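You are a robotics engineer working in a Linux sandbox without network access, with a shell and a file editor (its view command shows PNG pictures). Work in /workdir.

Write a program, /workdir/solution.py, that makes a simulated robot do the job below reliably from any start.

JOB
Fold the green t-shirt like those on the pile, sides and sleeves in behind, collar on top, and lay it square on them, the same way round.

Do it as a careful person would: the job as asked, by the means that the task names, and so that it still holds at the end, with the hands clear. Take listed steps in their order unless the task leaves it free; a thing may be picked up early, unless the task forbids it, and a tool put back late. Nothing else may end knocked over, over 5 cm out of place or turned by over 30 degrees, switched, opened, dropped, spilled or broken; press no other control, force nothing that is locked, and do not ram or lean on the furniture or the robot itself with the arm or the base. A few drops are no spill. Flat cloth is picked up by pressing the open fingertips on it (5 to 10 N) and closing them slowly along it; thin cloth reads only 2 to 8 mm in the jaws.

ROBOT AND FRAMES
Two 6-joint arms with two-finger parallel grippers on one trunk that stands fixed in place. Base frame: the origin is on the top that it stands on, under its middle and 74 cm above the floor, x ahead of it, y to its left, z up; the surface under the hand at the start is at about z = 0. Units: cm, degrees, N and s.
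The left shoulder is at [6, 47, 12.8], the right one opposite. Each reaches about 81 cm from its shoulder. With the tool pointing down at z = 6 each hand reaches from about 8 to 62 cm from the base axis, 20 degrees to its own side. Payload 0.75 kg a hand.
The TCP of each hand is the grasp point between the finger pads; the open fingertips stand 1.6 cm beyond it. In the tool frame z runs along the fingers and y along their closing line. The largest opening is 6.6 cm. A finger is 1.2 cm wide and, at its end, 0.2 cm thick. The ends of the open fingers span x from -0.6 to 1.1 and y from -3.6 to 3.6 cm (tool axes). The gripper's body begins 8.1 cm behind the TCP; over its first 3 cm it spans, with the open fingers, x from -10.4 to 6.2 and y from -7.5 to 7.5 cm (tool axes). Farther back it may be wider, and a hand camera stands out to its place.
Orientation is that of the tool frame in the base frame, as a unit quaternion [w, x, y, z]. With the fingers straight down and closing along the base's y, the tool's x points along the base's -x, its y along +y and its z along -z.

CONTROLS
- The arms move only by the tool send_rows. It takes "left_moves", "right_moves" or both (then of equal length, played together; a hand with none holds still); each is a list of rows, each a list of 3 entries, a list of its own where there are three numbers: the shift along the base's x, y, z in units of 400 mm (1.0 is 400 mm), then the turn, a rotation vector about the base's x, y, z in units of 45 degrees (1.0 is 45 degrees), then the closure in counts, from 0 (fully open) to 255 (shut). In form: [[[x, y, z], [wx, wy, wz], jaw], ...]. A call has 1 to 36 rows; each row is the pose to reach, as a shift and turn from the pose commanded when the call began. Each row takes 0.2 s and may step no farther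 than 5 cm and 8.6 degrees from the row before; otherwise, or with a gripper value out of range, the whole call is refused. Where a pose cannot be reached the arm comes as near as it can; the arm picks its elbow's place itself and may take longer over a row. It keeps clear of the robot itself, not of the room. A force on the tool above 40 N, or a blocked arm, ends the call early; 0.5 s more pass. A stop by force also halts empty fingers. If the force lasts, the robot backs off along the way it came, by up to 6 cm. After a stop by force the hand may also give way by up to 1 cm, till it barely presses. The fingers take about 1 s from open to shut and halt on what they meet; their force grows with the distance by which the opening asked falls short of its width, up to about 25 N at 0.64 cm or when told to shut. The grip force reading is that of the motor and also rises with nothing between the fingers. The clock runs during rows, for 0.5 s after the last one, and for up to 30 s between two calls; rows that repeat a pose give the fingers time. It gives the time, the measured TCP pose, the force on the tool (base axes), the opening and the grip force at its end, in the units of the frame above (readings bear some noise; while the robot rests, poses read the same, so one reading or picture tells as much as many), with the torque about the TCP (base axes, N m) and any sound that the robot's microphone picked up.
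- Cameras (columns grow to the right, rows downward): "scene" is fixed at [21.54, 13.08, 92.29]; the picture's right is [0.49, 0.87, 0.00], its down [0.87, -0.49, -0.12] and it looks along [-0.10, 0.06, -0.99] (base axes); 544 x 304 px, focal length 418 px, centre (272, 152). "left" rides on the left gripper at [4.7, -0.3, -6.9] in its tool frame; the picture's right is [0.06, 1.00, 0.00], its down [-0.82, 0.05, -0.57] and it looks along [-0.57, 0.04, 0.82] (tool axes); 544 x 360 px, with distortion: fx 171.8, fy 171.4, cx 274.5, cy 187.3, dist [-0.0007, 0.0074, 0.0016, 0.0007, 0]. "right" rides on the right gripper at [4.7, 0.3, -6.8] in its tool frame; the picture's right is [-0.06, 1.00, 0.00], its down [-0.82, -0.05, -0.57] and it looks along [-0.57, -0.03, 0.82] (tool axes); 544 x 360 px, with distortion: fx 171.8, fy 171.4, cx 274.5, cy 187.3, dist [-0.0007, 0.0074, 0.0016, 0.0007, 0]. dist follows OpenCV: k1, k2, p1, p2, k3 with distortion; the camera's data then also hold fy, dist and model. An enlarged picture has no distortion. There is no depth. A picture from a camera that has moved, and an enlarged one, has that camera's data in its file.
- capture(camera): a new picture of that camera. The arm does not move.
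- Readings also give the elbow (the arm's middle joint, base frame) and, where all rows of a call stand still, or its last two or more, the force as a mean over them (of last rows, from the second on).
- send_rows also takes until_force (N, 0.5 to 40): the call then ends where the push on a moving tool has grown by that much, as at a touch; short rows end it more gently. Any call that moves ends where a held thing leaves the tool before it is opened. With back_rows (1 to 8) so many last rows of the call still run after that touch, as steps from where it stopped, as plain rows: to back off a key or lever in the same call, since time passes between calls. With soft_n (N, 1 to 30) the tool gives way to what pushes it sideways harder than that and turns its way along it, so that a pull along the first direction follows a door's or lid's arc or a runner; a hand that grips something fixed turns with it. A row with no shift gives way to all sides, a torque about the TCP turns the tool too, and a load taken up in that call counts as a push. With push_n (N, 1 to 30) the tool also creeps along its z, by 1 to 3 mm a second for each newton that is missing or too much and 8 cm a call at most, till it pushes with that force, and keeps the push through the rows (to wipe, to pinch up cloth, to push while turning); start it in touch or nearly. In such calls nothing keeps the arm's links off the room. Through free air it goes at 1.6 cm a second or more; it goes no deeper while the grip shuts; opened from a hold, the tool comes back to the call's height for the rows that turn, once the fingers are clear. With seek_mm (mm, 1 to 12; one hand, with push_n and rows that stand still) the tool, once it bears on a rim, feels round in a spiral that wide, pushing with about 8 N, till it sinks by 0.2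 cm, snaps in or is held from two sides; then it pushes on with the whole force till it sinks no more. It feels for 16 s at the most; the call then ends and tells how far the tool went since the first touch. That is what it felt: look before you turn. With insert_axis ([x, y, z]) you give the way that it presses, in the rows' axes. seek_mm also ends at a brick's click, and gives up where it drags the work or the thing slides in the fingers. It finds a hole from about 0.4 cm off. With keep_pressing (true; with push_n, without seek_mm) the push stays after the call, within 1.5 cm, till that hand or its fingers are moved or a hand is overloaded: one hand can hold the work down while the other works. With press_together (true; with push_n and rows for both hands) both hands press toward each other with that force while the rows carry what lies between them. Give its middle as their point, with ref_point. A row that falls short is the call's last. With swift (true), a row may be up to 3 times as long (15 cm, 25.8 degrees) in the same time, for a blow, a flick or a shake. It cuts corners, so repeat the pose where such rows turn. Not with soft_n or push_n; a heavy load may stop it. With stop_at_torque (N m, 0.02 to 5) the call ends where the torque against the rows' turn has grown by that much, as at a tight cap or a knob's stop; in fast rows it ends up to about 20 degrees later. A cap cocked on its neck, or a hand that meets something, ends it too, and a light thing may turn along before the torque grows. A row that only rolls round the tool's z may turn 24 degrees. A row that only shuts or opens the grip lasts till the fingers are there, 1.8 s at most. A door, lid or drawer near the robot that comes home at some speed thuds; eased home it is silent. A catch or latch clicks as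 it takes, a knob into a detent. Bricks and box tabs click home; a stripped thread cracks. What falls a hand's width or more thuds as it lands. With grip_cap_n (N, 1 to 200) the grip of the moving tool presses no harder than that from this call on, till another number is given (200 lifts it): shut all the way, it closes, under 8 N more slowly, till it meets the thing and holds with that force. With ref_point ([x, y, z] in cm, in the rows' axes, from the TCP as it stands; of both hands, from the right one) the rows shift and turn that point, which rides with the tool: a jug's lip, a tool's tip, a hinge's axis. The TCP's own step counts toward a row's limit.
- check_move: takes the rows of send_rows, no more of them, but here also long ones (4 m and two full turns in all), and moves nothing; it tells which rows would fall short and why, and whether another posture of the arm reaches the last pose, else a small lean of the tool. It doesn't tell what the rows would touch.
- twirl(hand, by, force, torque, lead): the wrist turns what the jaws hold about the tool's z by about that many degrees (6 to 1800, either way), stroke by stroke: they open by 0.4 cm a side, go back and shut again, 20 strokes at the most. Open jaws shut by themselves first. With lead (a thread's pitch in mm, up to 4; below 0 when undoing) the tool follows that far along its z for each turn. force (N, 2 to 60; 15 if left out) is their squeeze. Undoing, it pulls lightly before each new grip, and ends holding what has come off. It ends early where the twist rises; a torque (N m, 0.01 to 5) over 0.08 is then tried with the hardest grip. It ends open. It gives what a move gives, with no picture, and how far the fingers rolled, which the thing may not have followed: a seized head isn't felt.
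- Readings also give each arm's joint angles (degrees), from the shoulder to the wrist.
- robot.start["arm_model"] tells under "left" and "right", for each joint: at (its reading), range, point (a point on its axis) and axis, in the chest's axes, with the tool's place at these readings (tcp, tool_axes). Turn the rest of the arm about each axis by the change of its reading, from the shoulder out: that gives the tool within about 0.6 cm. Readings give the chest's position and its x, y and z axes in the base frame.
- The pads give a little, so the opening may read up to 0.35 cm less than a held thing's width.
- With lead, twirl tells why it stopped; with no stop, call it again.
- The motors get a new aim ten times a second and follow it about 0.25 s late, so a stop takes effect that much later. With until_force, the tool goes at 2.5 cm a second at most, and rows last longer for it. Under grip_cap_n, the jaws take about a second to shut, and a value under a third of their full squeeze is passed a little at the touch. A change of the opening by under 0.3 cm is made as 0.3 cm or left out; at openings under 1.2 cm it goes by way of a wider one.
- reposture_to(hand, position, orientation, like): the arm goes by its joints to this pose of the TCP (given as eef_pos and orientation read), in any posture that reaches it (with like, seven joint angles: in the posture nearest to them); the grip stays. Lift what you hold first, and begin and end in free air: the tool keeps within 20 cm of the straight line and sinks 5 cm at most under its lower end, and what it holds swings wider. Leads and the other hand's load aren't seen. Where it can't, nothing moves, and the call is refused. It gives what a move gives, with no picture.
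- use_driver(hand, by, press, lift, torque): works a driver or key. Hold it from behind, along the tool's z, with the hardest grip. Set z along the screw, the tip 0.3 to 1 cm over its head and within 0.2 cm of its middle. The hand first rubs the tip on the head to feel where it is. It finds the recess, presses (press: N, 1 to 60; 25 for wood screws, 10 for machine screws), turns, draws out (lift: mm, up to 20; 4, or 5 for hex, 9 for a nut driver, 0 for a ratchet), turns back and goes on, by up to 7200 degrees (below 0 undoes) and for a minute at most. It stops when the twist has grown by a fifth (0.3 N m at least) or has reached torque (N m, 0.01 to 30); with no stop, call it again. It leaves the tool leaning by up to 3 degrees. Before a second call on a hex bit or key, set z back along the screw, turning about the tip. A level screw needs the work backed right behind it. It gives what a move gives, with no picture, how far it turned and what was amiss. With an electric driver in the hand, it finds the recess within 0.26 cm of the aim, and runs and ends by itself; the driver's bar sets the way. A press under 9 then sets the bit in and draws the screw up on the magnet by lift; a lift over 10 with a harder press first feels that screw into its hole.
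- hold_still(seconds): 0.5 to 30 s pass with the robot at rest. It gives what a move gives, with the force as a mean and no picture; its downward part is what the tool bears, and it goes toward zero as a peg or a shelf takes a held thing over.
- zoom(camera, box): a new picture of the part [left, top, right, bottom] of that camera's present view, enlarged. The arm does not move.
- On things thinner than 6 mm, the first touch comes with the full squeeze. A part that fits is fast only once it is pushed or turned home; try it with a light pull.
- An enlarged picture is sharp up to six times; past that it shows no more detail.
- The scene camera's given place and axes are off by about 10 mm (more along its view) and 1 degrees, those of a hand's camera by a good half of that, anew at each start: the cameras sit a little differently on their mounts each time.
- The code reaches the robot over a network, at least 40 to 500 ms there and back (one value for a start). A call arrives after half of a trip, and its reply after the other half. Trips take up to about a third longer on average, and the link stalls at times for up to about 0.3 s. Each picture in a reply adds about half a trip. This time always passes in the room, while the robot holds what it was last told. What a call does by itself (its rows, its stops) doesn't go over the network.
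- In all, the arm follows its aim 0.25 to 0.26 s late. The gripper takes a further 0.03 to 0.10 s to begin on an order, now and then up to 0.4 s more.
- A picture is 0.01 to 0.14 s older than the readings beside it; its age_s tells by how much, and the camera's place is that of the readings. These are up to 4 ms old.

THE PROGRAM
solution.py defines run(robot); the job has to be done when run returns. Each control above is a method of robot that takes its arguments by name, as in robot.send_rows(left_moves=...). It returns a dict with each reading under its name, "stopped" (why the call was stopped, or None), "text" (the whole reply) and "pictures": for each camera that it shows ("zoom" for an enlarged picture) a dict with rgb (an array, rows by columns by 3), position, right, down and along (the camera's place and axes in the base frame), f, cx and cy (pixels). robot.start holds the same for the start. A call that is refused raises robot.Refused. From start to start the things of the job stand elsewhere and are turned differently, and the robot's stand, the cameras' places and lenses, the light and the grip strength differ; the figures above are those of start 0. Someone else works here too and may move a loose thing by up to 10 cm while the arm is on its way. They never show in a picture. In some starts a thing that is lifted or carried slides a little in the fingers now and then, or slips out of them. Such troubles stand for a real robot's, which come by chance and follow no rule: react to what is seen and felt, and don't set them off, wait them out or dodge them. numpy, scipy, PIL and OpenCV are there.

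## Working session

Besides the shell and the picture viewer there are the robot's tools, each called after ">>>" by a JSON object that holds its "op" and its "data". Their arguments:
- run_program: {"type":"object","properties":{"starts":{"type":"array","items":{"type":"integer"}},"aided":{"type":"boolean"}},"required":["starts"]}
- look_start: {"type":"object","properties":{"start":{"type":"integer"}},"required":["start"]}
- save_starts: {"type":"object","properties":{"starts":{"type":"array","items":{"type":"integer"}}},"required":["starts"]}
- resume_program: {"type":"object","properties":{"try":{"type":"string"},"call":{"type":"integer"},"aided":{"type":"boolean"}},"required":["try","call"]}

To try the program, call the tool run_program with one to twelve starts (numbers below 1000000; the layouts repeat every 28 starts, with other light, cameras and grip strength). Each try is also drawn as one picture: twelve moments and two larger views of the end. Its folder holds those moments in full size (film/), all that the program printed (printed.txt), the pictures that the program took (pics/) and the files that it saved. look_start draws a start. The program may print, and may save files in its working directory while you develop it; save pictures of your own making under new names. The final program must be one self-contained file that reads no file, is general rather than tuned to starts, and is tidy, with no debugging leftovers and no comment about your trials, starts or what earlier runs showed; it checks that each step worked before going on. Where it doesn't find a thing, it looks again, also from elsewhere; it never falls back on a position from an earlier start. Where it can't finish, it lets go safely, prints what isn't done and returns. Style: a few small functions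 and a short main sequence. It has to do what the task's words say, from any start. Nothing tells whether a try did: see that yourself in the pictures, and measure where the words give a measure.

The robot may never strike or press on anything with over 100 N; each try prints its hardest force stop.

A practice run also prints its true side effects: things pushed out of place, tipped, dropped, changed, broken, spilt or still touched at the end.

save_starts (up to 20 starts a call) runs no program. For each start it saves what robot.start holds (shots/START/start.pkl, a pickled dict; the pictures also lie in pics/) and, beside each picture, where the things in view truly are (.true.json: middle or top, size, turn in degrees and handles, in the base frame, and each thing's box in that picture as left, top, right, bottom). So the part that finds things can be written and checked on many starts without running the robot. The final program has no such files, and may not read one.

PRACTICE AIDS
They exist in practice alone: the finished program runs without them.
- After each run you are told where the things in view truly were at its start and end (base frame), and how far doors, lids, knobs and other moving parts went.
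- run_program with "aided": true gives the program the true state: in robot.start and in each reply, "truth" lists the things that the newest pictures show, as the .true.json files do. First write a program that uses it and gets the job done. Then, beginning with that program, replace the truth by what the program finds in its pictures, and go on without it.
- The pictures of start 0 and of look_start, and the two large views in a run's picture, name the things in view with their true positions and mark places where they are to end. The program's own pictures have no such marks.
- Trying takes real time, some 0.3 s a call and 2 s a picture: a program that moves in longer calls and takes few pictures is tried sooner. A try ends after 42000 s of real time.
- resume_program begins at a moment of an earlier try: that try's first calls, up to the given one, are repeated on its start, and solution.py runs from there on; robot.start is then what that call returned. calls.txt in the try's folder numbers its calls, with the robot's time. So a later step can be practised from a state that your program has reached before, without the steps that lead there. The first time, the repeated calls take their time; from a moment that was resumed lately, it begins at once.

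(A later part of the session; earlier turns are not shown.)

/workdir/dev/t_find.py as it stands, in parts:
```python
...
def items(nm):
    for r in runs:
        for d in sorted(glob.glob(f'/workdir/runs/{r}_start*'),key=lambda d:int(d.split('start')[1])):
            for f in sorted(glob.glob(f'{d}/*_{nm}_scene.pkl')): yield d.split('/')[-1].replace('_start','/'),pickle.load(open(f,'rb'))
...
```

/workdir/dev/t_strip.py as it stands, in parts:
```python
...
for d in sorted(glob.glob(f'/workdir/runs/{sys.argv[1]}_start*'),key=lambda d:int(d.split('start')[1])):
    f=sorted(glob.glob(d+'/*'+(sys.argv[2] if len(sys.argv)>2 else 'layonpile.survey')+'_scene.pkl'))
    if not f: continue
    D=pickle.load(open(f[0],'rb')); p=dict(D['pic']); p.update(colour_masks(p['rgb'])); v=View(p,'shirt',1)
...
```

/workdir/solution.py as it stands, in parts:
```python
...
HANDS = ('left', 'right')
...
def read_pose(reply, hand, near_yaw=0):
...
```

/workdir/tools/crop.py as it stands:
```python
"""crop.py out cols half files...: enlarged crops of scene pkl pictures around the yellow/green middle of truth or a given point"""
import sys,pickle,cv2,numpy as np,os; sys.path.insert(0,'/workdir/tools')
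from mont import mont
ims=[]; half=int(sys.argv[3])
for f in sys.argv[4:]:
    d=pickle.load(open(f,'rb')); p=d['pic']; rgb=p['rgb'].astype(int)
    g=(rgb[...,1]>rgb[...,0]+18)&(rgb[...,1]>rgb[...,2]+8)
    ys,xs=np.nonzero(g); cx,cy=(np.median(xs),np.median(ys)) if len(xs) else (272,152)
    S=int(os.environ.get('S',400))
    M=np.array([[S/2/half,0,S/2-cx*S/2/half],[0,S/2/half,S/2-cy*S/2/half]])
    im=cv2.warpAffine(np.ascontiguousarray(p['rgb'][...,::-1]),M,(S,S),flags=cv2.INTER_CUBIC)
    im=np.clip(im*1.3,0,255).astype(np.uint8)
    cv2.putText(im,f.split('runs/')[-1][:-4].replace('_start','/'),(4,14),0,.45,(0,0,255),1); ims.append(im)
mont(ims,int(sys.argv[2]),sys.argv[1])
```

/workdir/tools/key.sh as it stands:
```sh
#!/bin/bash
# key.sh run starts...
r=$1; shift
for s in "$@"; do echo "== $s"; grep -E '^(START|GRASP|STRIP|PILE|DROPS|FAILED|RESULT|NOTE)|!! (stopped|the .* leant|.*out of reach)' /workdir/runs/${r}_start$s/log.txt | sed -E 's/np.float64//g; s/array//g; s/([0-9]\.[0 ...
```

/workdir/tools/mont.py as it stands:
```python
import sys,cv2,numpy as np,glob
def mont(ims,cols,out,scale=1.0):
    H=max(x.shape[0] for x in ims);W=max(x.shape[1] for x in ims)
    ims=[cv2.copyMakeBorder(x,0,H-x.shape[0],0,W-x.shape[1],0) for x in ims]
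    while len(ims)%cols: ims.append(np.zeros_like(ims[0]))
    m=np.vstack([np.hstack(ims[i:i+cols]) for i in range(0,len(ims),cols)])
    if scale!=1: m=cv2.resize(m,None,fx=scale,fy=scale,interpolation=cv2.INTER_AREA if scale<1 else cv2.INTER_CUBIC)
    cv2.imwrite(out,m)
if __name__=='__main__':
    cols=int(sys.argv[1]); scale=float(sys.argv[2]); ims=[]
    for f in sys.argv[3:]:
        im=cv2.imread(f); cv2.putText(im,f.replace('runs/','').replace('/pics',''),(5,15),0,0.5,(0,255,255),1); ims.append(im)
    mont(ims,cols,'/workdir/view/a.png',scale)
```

```bash
cd /workdir; tools/key.sh 016 8 22 10 2 12 3 1 21 9 6 13 | grep -vE '^(PILE|DROPS)' | awk '/^GRASP/ && !/right.*|left.*right/ {next} {print}' | sed -E 's/\[[-0-9., ]+\], \[/[/g' | cut -c1-230; ls runs/016_start8 | grep scene
```

```text
== 8
START 8 {'METHOD': 'shoulders', 'FOOT': 6, 'GAP': 0.5, 'OPENING': 4.4, 'OPENING2': 6.5, 'TILT2': 6}
GRASP {'right': ([0.3, 0.3, 0.3], 0.46)}
STRIP Oblong(middle=([30.11, 15.76 ]), up=([0.99, 0.07]), length=(47.37), width=(21.63), sticks_out=(0.61)) {'left': ([52.02, 25.92]), 'right': ([53.52, 8.27])}
GRASP {'left': ([-0.1, -0.7, 0.3], 0.35), 'right': ([0.2, 0.4, -0.6], 0.35)}
NOTE hem planned -19.3 seen -25.1 length 43.0
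FAILED the print on the shirt does not show
== 22
START 22 {'METHOD': 'shoulders', 'FOOT': 4, 'TILT': 0, 'STEP': 2.5, 'GAP2': -0.6, 'TILT2': 5}
GRASP {'right': ([0.5, 0.1, -0.0], 0.35)}
STRIP Oblong(middle=([29.89, 14.66]), up=([0.99, 0.05]), length=(46.69), width=(20.44), sticks_out=(1.35)) {'left': ([51.47, 23.85]), 'right': ([52.75 , 7.27])}
GRASP {'left': ([0.0, -0.1, -0.4], 0.35), 'right': ([-0.1, 0.3, -0.3], 0.22)}
NOTE hem planned -19.3 seen -22.7 length 42.1
FAILED the print on the shirt does not show
== 10
START 10 {'METHOD': 'shoulders', 'FOOT': 2, 'GAP': -0.7, 'TILT': 0, 'TILT2': 12, 'STEP': 0.5}
GRASP {'right': ([-0.1, 0.5, 0.2], 0.55)}
STRIP Oblong(middle=([29.42, 15.64]), up=([0.99, 0.06]), length=(46.69), width=(19.05), sticks_out=(0.60)) {'left': ([51.88, 24.30]), 'right': ([52.05, 9.42 ])}
GRASP {'left': ([-0.1, -0.3, -0.2], 0.49), 'right': ([0.2, 0.4, 0.3], 0.51)}
NOTE hem planned -18.2 seen -19.7 length 41.4
FAILED the print on the shirt does not show
== 2
START 2 {'METHOD': 'middle', 'MID_HEIGHT': 16, 'STRIP_BEARING': 8}
GRASP {'right': ([-0.2, 0.5, 0.4], 0.35)}
STRIP Oblong(middle=([26.77, 15.57]), up=([0.98, 0.18]), length=(46.72), width=(19.54), sticks_out=(1.13))
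GRASP {'left': ([0.1, -0.2, 0.1], 0.62), 'right': ([-0.1, 0.4, 0.9], 0.59)}
STRIP Oblong(middle=([18.83, 14.39]), up=([0.98, 0.19]), length=(22.60), width=(22.20), sticks_out=(0.87)) {'left': ([26.46, 25.69]), 'right': ([30.81, 6.96])}
GRASP {'left': ([0.1, -0.2, -0.1], 0.22), 'right': ([0.1, 0.2, 0.8], 0.44)}
== 12
START 12 {'METHOD': 'middle', 'MID_HEIGHT': 18, 'STRIP_BEARING': 8, 'OPENING2': 6.5}
GRASP {'right': ([0.2, 0.3, -0.7], 0.37)}
STRIP Oblong(middle=([28.24, 19.20]), up=([0.98, 0.18 ]), length=(46.32), width=(19.84), sticks_out=(1.63))
GRASP {'left': ([0.2, -0.1, 0.0], 0.61), 'right': ([0.0, 0.4, 0.4], 0.77)}
STRIP Oblong(middle=([20.29 , 17.77]), up=([0.99, 0.11]), length=(21.78), width=(22.44), sticks_out=(1.41)) {'left': ([28.39, 29.08]), 'right': ([31.29, 9.06])}
GRASP {'left': ([0.1, -0.2, -0.1], 0.7), 'right': ([-0.2, 0.3, 0.4], 0.65)}
== 3
START 3 {'FOOT': 3, 'HEM_FLAP': 9.5, 'DIAGONAL': 46.3, 'WIDTH': {'left': 24.0, 'right': 17.5}}
GRASP {'right': ([0.1, 0.4, 0.0], 0.44)}
STRIP Oblong(middle=([31.04, 14.40]), up=([0.99, 0.09]), length=(46.92), width=(19.49), sticks_out=(1.41)) {'left': ([52.93, 24.40]), 'right': ([54.49, 7.76])}
GRASP {'left': ([-0.1, -0.6, 0.4], 0.54), 'right': ([-0.4, 0.8, 0.6], 0.32)}
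 !! right hand out of reach, approached as far as the arm can: row 8 (row 8: joint 5 at its end (1 is at the shoulder); short by 1.8 cm and 2.0 degrees)
== 1
START 1 {'FOOT': 5, 'GAP': 1.5, 'OPENING': 5.5}
GRASP {'right': ([0.1, 0.5, 0.1], 0.43)}
STRIP Oblong(middle=([27.49, 13.67]), up=([0.99, 0.06]), length=(46.36), width=(19.44), sticks_out=(1.27)) {'left': ([49.94, 22.50]), 'right': ([50.06, 7.01])}
GRASP {'left': ([0.1, -0.4, 0.0], 0.34), 'right': ([-0.7, 0.9, 0.2], 0.24)}
 !! right hand out of reach, approached as far as the arm can: row 12 (row 12: joint 5 at its end (1 is at the shoulder); short by 0.7 cm and 2.0 degrees)
== 21
START 21 {'FOOT': 3, 'TILT': 9, 'HEM_FLAP': 9.5, 'DIAGONAL': 46.3, 'WIDTH': {'left': 24.0, 'right': 17.5}}
GRASP {'right': ([-0.0, 0.5, 0.1], 0.44)}
STRIP Oblong(middle=([28.22, 14.03]), up=([0.99, 0.08]), length=(46.80), width=(19.21), sticks_out=(1.51)) {'left': ([49.78, 23.83]), 'right': ([51.78, 7.28])}
GRASP {'left': ([0.1, -0.3, 0.1], 0.41), 'right': ([-0.3, 0.7, 0.4], 0.0)}
FAILED the corners could not be picked up
== 9
START 9 {'FOOT': 2, 'GAP': 0.5, 'OPENING': 4.4, 'TILT': 2}
GRASP {'right': ([0.0, 0.5, 0.5], 0.36)}
STRIP Oblong(middle=([31.68, 11.45]), up=([0.99, 0.10]), length=(47.62), width=(20.32), sticks_out=(0.96)) {'left': ([54.59, 21.52]), 'right': ([54.51, 5.54])}
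GRASP {'left': ([0.4, -0.3, 0.0], 0.21), 'right': ([-0.1, 0.6, 0.4], 0.38)}
== 6
START 6 {'FOOT': -1.5, 'HEM_FLAP': 9.5, 'DIAGONAL': 46.3, 'WIDTH': {'left': 24.0, 'right': 17.5}}
GRASP {'right': ([-0.0, 0.6, -0.2], 0.42)}
STRIP Oblong(middle=([30.80, 12.97]), up=([0.99 , 0.06]), length=(47.17), width=(19.67), sticks_out=(1.13)) {'left': ([53.11, 22.59]), 'right': ([54.13, 5.99])}
GRASP {'left': ([-0.2, -0.6, 0.5], 0.26), 'right': ([0.1, 0.4, -0.7], 0.0)}
FAILED the corners could not be picked up
== 13
START 13 {'FOOT': -1.5, 'GAP': -0.7, 'TILT': 0, 'OPENING': 5.5}
GRASP {'right': ([0.6, -0.1, 0.1], 0.33)}
STRIP Oblong(middle=([30.96, 16.45 ]), up=([0.99, 0.07]), length=(48.57), width=(20.88), sticks_out=(0.60)) {'left': ([54.45, 26.36]), 'right': ([54.63, 9.44])}
GRASP {'left': ([0.1, -0.3, -0.0], 0.63), 'right': ([0.1, 0.4, -0.4], 0.46)}
 !! stopped in row 11 (right hand): the held thing left the tool; the commanded pose is now the measured one
FAILED the cloth slipped from the fingers
004_survey_scene.pkl
008_takesleeve.survey_scene.pkl
020_takehem.survey_scene.pkl
033_takeshoulder.survey_scene.pkl
043_sidehang_scene.pkl
049_foldbyshoulders.survey_scene.pkl
064_pinched_scene.pkl
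068_lifted_scene.pkl
070_dragged_scene.pkl
072_foldbyshoulders_scene.pkl
075_placed_scene.pkl
080_layonpile.survey_scene.pkl
083_failed_scene.pkl
```

```bash
cd /workdir; F=""; for s in 8 22 10; do for n in pinched lifted dragged foldbyshoulders placed failed; do F="$F $(ls runs/016_start$s/*_${n}_scene.pkl | head -1)"; done; done; S=300 python3 tools/crop.py view/a.png 6 110 $F; F=""; for s in 2 12; do F="$F $(ls runs/016_start$s/*_{lifted,dragged}_scene.pkl) $(ls runs/016_start$s/*layonpile.survey_scene.pkl | head -1) $(ls runs/016_start$s/*_{hang,carry,end}_scene.pkl|sort)"; done; S=300 python3 tools/crop.py view/b.png 6 100 $F
```

```text
(no output)
```

View /workdir/view/a.png

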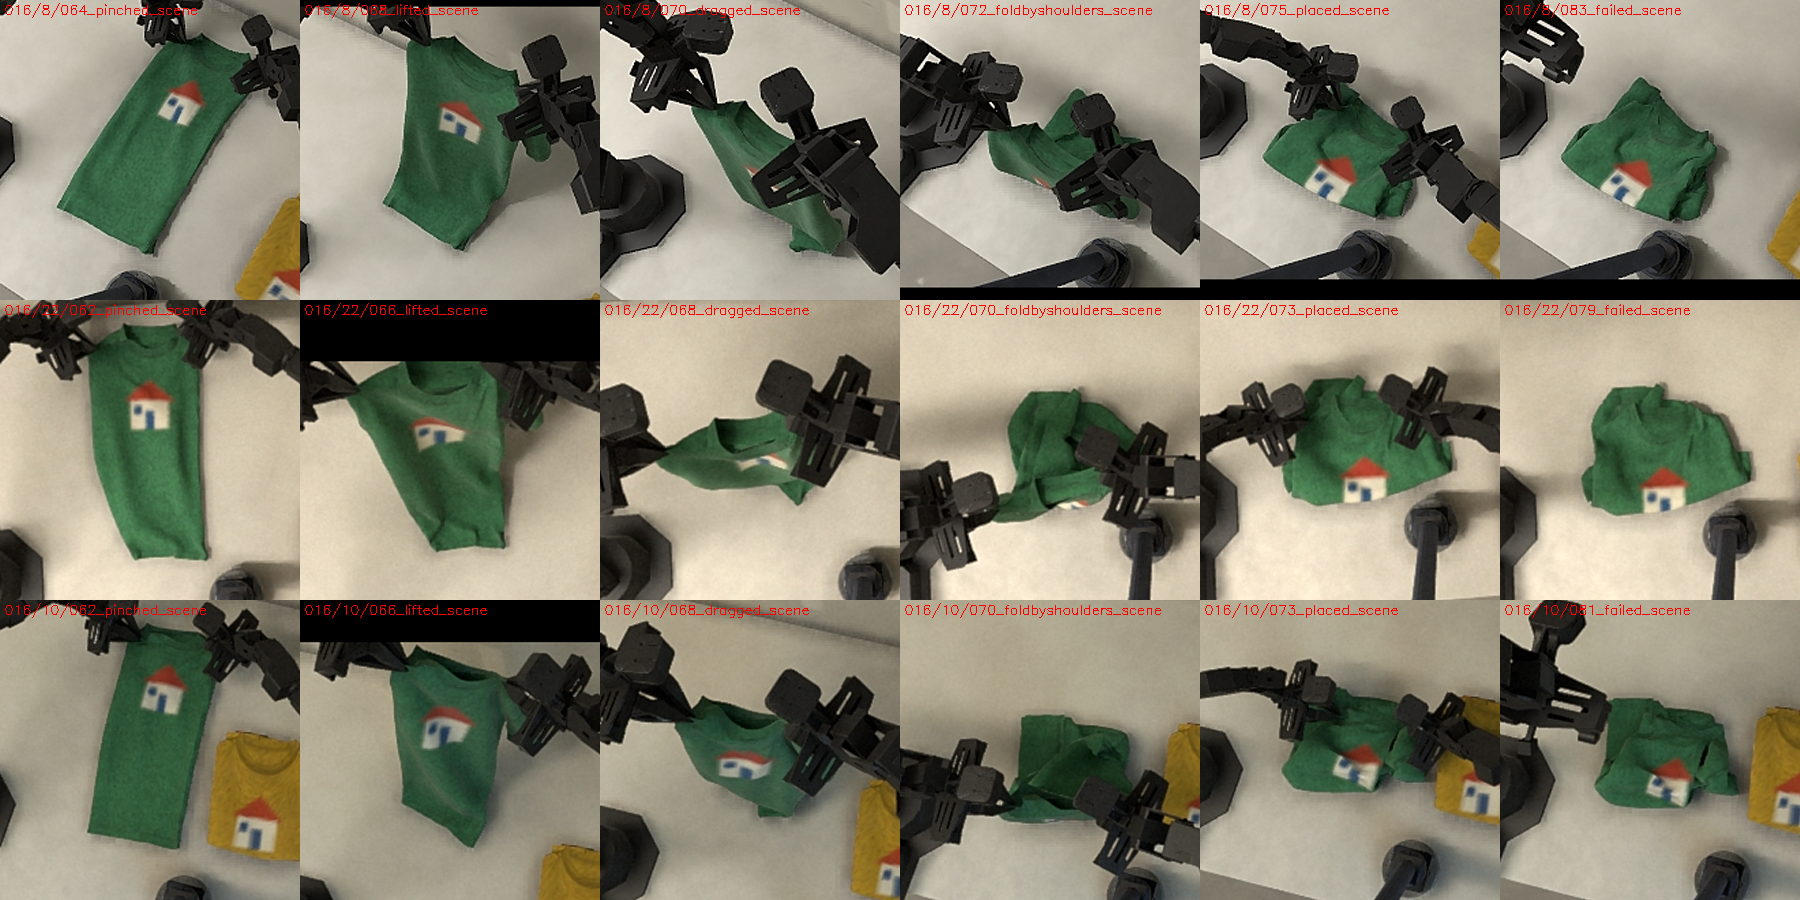

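View /workdir/view/b.png

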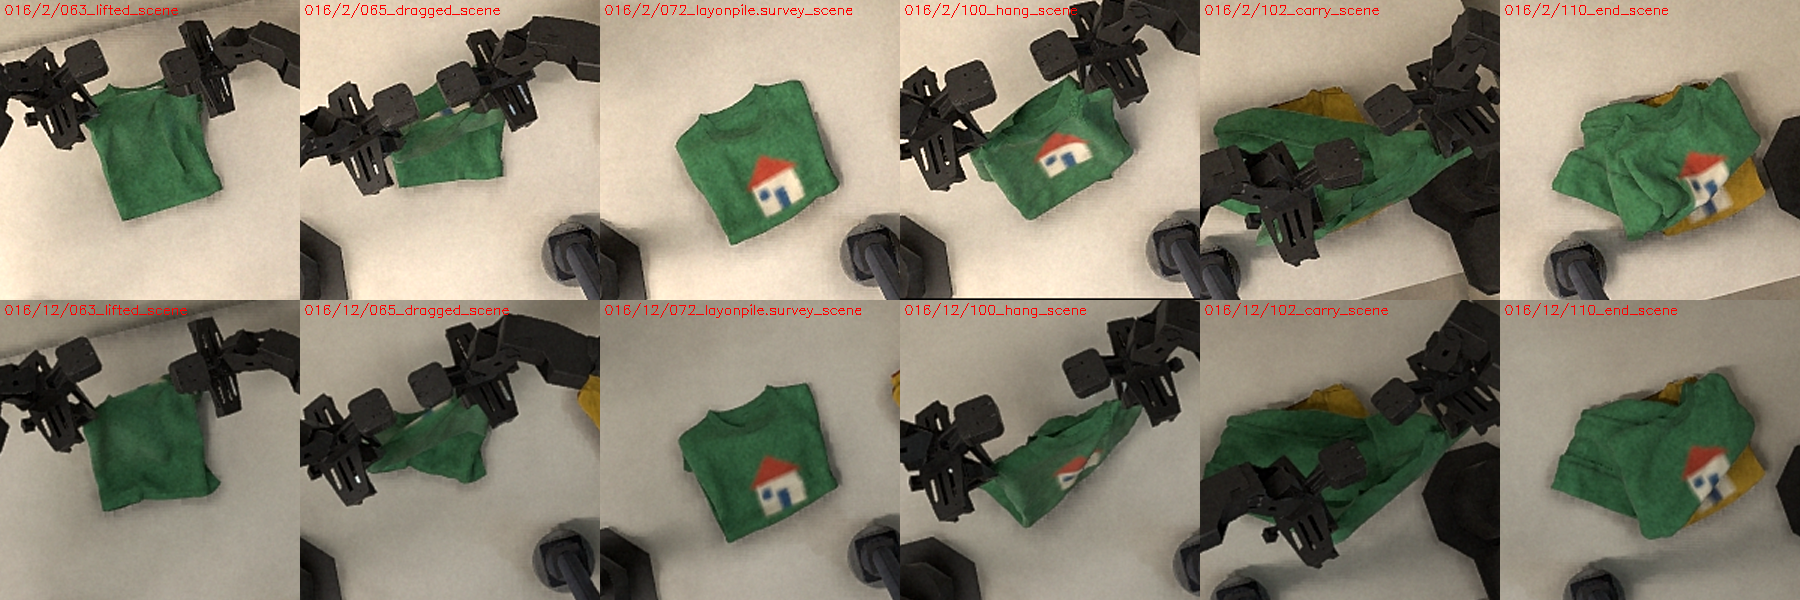

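```bash
cd /workdir; python3 - <<'E'
import pickle,glob,numpy as np
for s in (2,12):
  print('==',s)
  for f in sorted(glob.glob(f'runs/016_start{s}/*scene.pkl')):
    d=pickle.load(open(f,'rb'))
    if d['n']<47: continue
    for t in d['truth'] or []:
        if 'green' in t['name']: print(f.split('/')[-1][:18],'own',t['own_corners'],'neck',t['neck'],'top',t['top_z'], ('\n     rect',t['corners']) if 'survey' in f else '')
E
F=""; for s in 3 1 9; do for n in lifted across dragged turn placed end; do F="$F $(ls runs/016_start$s/*_${n}_scene.pkl | head -1)"; done; done; S=260 python3 tools/crop.py view/a.png 6 110 $F; cat tools/show.py | head -20
```

```text
== 2
047_foldbymiddle.s own [[6.4, 12.5, 0.2], [6.6, 9.2, 0.1], [42.4, 20.8, 0.5], [42.9, 13.6, 0.1]] neck [50.7, 19.7, 0.2] top 2.4 ('\n     rect', [[47.0, 29.6, 0.4], [3.6, 19.3, 1.0], [6.7, 1.4, 0.3], [51.7, 9.1, 2.0]])
063_lifted_scene.p own [[28.5, 20.0, 0.2], [28.3, 16.6, 0.1], [43.1, 22.7, 1.2], [39.2, 17.3, 0.1]] neck [51.1, 19.7, 0.2] top 17.6 
065_dragged_scene. own [[18.7, 18.3, 0.2], [18.3, 15.5, 0.2], [26.4, 17.9, 0.1], [25.0, 13.8, 0.9]] neck [33.3, 18.7, 0.2] top 18.4 
067_placed_scene.p own [[17.4, 17.7, 0.1], [17.1, 15.1, 0.1], [24.3, 17.0, 0.4], [23.6, 12.9, 0.9]] neck [30.3, 17.4, 0.2] top 4.3 
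072_layonpile.surv own [[17.4, 17.7, 0.1], [17.1, 15.1, 0.1], [24.4, 17.0, 0.3], [23.7, 13.0, 0.9]] neck [30.4, 17.4, 0.2] top 4.0 ('\n     rect', [[25.3, 28.0, 1.1], [6.8, 21.8, 2.6], [12.5, 2.1, 1.5], [32.0, 4.5, 0.5]])
073_aimatpile.surv own [[17.4, 17.7, 0.1], [17.1, 15.1, 0.1], [24.4, 17.0, 0.3], [23.7, 13.0, 0.9]] neck [30.4, 17.4, 0.2] top 4.0 ('\n     rect', [[25.3, 28.0, 1.1], [6.8, 21.8, 2.6], [12.5, 2.1, 1.5], [32.0, 4.5, 0.5]])
096_pinched_scene. own [[17.9, 17.9, 0.1], [17.6, 15.0, 0.1], [25.2, 17.5, 0.1], [24.3, 13.3, 0.3]] neck [30.8, 17.1, 0.4] top 3.7 
100_hang_scene.pkl own [[17.7, 17.9, 0.1], [17.5, 15.0, 0.1], [21.8, 16.4, 17.3], [24.8, 25.6, 8.6]] neck [24.5, 15.9, 22.7] top 25.6 
102_carry_scene.pk own [[19.0, -4.1, 0.5], [22.6, -7.1, 2.8], [6.3, -26.4, 18.7], [2.7, -8.2, 6.1]] neck [6.5, -24.1, 24.4] top 27.4 
105_placed_scene.p own [[19.1, -4.1, 0.5], [22.7, -7.0, 3.3], [15.2, -25.5, 5.1], [2.7, -10.8, 1.0]] neck [22.1, -20.9, 5.8] top 9.0 
110_end_scene.pkl own [[19.1, -4.1, 0.5], [22.7, -7.2, 2.9], [14.8, -25.3, 5.1], [2.7, -10.6, 0.7]] neck [22.4, -20.4, 5.5] top 9.0 
== 12
047_foldbymiddle.s own [[5.3, 15.0, 0.2], [8.0, 5.4, 0.2], [43.3, 22.0, 0.5], [42.7, 14.2, 0.1]] neck [51.3, 21.4, 0.2] top 2.4 ('\n     rect', [[47.6, 30.7, 0.8], [3.7, 20.3, 1.4], [9.0, 0.6, 0.8], [52.6, 10.8, 1.0]])
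063_lifted_scene.p own [[30.6, 26.0, 0.2], [29.6, 15.9, 0.2], [41.8, 22.6, 2.0], [39.0, 18.7, 1.5]] neck [50.5, 21.5, 0.2] top 19.5 
065_dragged_scene. own [[22.0, 23.1, 0.2], [18.9, 14.0, 0.2], [25.5, 16.6, 3.0], [25.5, 13.7, 2.7]] neck [31.4, 16.5, 0.2] top 19.9 
067_placed_scene.p own [[21.6, 23.0, 0.2], [18.7, 14.1, 0.2], [25.0, 16.3, 2.1], [25.2, 13.5, 1.7]] neck [31.1, 16.3, 0.2] top 5.1 
072_layonpile.surv own [[21.7, 23.0, 0.2], [18.7, 14.1, 0.2], [25.1, 16.3, 2.0], [25.3, 13.5, 1.7]] neck [31.1, 16.3, 0.2] top 4.1 ('\n     rect', [[27.2, 28.1, 2.2], [8.3, 23.3, 2.5], [12.9, 3.3, 1.6], [32.2, 4.2, 1.0]])
073_aimatpile.surv own [[21.7, 23.0, 0.2], [18.7, 14.1, 0.2], [25.1, 16.3, 2.0], [25.3, 13.5, 1.7]] neck [31.1, 16.3, 0.2] top 4.1 ('\n     rect', [[27.2, 28.1, 2.2], [8.3, 23.3, 2.5], [12.9, 3.3, 1.6], [32.2, 4.2, 1.0]])
096_pinched_scene. own [[22.8, 23.1, 0.1], [19.7, 14.2, 0.2], [26.4, 16.8, 2.2], [26.6, 13.9, 1.6]] neck [30.6, 15.8, 0.2] top 4.0 
100_hang_scene.pkl own [[26.7, 29.5, 0.2], [20.8, 21.3, 0.2], [21.7, 15.4, 17.0], [22.9, 14.7, 17.7]] neck [23.9, 15.0, 21.5] top 26.0 
102_carry_scene.pk own [[24.3, -0.8, 1.2], [31.6, -6.9, 2.4], [14.4, -26.6, 15.3], [10.7, -24.4, 15.8]] neck [12.9, -25.2, 21.3] top 25.5 
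105_placed_scene.p own [[24.3, -0.8, 1.2], [31.5, -6.8, 2.7], [19.2, -27.2, 5.0], [17.5, -21.2, 4.7]] neck [26.1, -21.0, 5.3] top 8.5 
110_end_scene.pkl own [[24.3, -0.8, 1.2], [31.4, -6.8, 2.7], [19.1, -27.2, 4.9], [17.5, -21.2, 4.7]] neck [26.8, -21.5, 5.8] top 8.2 
"""show.py out cols scale files...: raw pictures of pkl files"""
import sys,pickle,cv2,numpy as np; sys.path.insert(0,'/workdir/tools')
from mont import mont
ims=[]
for f in sys.argv[4:]:
    im=cv2.resize(np.ascontiguousarray(pickle.load(open(f,'rb'))['pic']['rgb'][...,::-1]),None,fx=float(sys.argv[3]),fy=float(sys.argv[3]),interpolation=cv2.INTER_CUBIC)
    im=np.pad(im,((0,int(360*float(sys.argv[3]))-im.shape[0]+1),(0,0),(0,0)))[:int(360*float(sys.argv[3]))]
    cv2.putText(im,f.split('runs/')[-1][:-4].replace('_start','/'),(4,14),0,.45,(0,0,255),1); ims.append(im)
mont(ims,int(sys.argv[2]),sys.argv[1])
```

View /workdir/view/a.png

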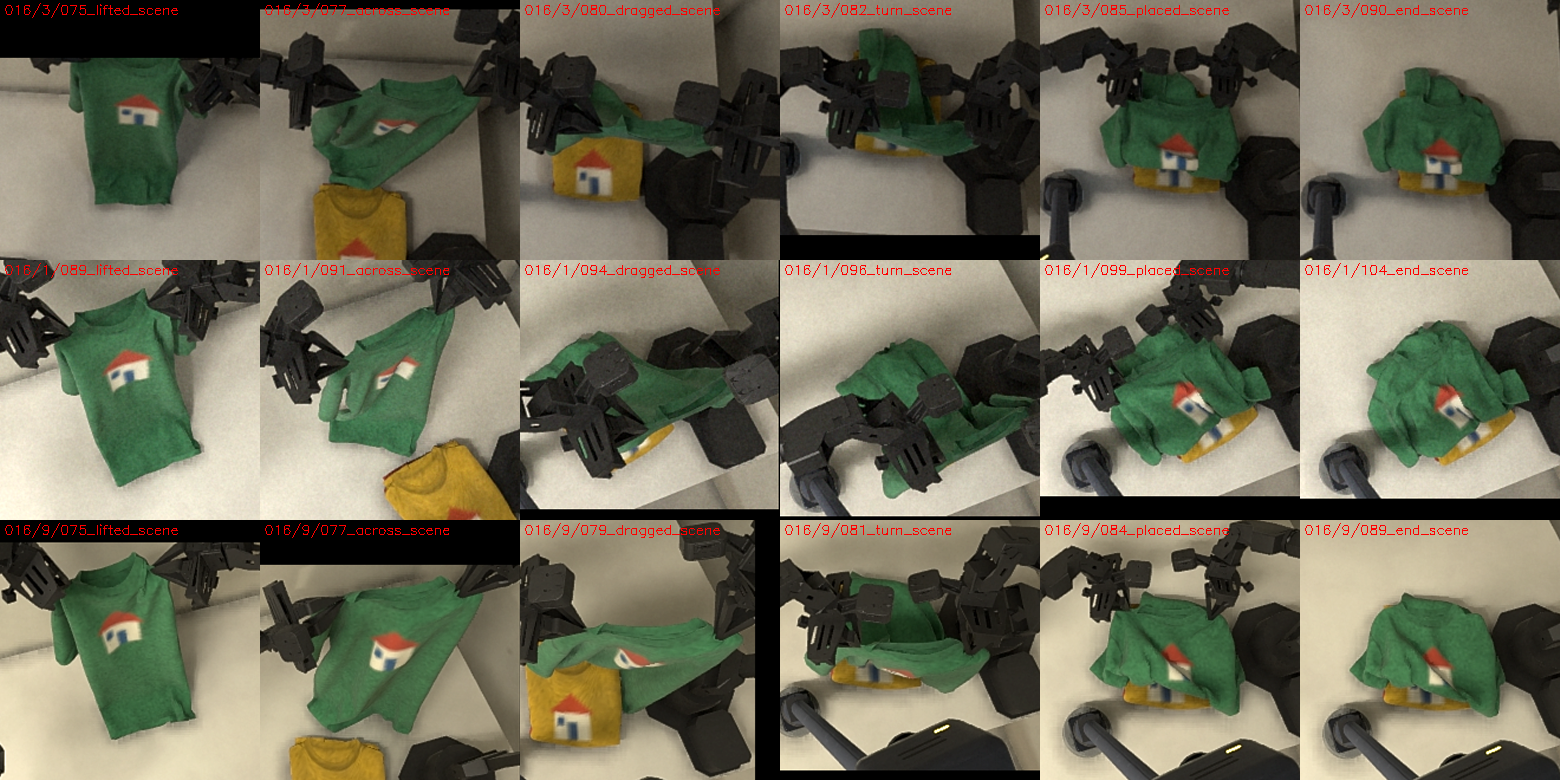

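```bash
cd /workdir; cat > /tmp/t.py <<'E'
import sys,pickle,glob,numpy as np
G={'__name__':'sol'}; exec(open('/workdir/solution.py').read(),G); globals().update({k:v for k,v in G.items() if not k.startswith('__')})
for s in (2,12):
    for f in sorted(glob.glob(f'/workdir/runs/016_start{s}/*scene.pkl')):
        if any(k in f for k in ('lifted','dragged','placed')):
            D=pickle.load(open(f,'rb')); g=[x for x in D['truth'] if 'green' in x['name']][0]
            if D['n']<70: print(s,f[-22:],[read_pose(D['reading'],h)[:3].round(1).tolist() for h in HANDS],g['corners'])
E
python3 /tmp/t.py; sed -i "s/'layonpile.survey')/'foldby*.survey')/; s/    if not f: continue/    f=f or sorted(glob.glob(d+'\/*foldonpile.survey_scene.pkl')) or sorted(glob.glob(d+'\/*layonpile.survey_scene.pkl'))\n    if not f: continue/" dev/t_strip.py; python3 dev/t_strip.py 016; S=320 python3 tools/crop.py view/a.png 4 115 $(for s in 8 22 10 2 12 3 1 21 9 6 13; do ls runs/016_start$s/*_fold*.survey_scene.pkl | head -1; done); grep -c layinline runs/016_start*/log.txt
```

```text
2 2/063_lifted_scene.pkl [[40.7, 25.1, 15.3], [43.5, 14.4, 13.5]] [[50.6, 29.6, 0.8], [26.4, 26.9, 1.0], [28.1, 8.7, 0.3], [49.9, 9.5, 2.1]]
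2 /065_dragged_scene.pkl [[21.8, 21.5, 16.1], [24.2, 10.7, 14.9]] [[17.3, 25.5, 0.9], [15.2, 8.2, 0.2], [35.7, 6.4, 0.5], [33.3, 24.1, 0.8]]
2 2/067_placed_scene.pkl [[9.8, 19.2, 1.9], [12.3, 8.2, 3.0]] [[25.1, 28.0, 1.5], [7.9, 21.5, 2.1], [12.6, 2.4, 2.3], [32.0, 4.5, 0.6]]
12 2/063_lifted_scene.pkl [[41.3, 26.1, 17.2], [45.7, 13.9, 14.6]] [[30.4, 31.6, 1.3], [29.6, 11.1, 0.7], [51.4, 10.5, 0.1], [49.3, 31.1, 0.8]]
12 /065_dragged_scene.pkl [[22.5, 22.4, 17.8], [26.6, 10.3, 17.4]] [[22.7, 28.4, 1.0], [17.3, 8.7, 0.2], [34.1, 5.5, 0.5], [29.6, 26.9, 1.0]]
12 2/067_placed_scene.pkl [[10.2, 19.8, 1.9], [14.1, 7.7, 3.5]] [[26.9, 28.1, 2.6], [9.0, 23.2, 0.5], [13.9, 3.7, 3.8], [32.0, 4.2, 1.0]]
 1 L 46.4 W [20.1, 20.1, 20.0, 19.3, 19.8] mid [-0.4, -0.0, 0.1, -0.2, -1.2] house -0.1 hemA,B,slB,slA,neck t [ 3.2 -4.3  2.4 -5.   0.3]
 2 L 46.7 W [21.1, 20.5, 19.8, 18.9, 18.3] mid [-0.4, -0.3, 0.0, -0.2, -0.8] house -0.7 hemA,B,slB,slA,neck t [ 1.2 -2.1  2.8 -4.4  0.2]
 3 L 46.9 W [21.5, 20.5, 19.8, 18.9, 17.8] mid [-0.6, -0.1, 0.0, -0.0, -0.4] house -1.1 hemA,B,slB,slA,neck t [ 2.8 -2.   4.1 -4.1 -0.3]
 6 L 47.2 W [21.4, 20.7, 19.9, 19.5, 18.9] mid [-0.4, -0.2, -0.0, -0.1, -0.5] house -1.0 hemA,B,slB,slA,neck t [ 2.3 -3.2  2.  -4.1 -0.6]
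 8 L 47.4 W [22.2, 22.4, 22.0, 21.6, 20.7] mid [-0.3, -0.1, 0.0, -0.1, -0.5] house -0.8 hemA,B,slB,slA,neck t [ 4.6 -4.7  3.1 -3.4 -0.6]
 9 L 47.6 W [20.6, 20.9, 20.8, 20.5, 19.9] mid [-0.4, -0.0, 0.2, -0.1, -0.5] house 0.3 hemA,B,slB,slA,neck t [ 2.2 -6.4  2.  -5.9  0.7]
10 L 46.7 W [19.4, 19.8, 19.7, 18.9, 17.8] mid [-0.3, -0.1, 0.2, -0.1, -0.4] house -0.1 hemA,B,slB,slA,neck t [ 0.2 -2.8  3.4 -5.8  0.3]
12 L 46.3 W [20.4, 20.4, 20.1, 19.7, 20.9] mid [-0.3, 0.0, 0.1, -0.0, -1.1] house -0.6 hemA,B,slB,slA,neck t [ 3.1 -6.8  2.9 -4.6  0.8]
13 L 48.6 W [21.4, 21.4, 21.3, 20.3, 19.8] mid [-0.2, -0.1, 0.0, 0.0, -0.5] house -0.0 hemA,B,slB,slA,neck t [ 1.4 -1.8  2.1 -5.3  0.8]
21 L 46.8 W [21.4, 20.4, 19.4, 19.1, 18.0] mid [-0.5, -0.2, 0.0, -0.1, -0.6] house -1.3 hemA,B,slB,slA,neck t [ 1.8 -1.5  3.6 -3.9 -0.6]
22 L 46.7 W [20.7, 21.3, 21.3, 19.1, 15.5] mid [-0.5, -0.3, 0.2, -0.0, -1.2] house -1.0 hemA,B,slB,slA,neck t [-2.9 -2.3  4.3 -3.7 -3.8]
runs/016_start0/log.txt:14
runs/016_start1/log.txt:3
runs/016_start10/log.txt:3
runs/016_start12/log.txt:3
runs/016_start13/log.txt:3
runs/016_start2/log.txt:3
runs/016_start21/log.txt:3
runs/016_start22/log.txt:3
runs/016_start3/log.txt:3
runs/016_start6/log.txt:3
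runs/016_start8/log.txt:3
runs/016_start9/log.txt:3
```

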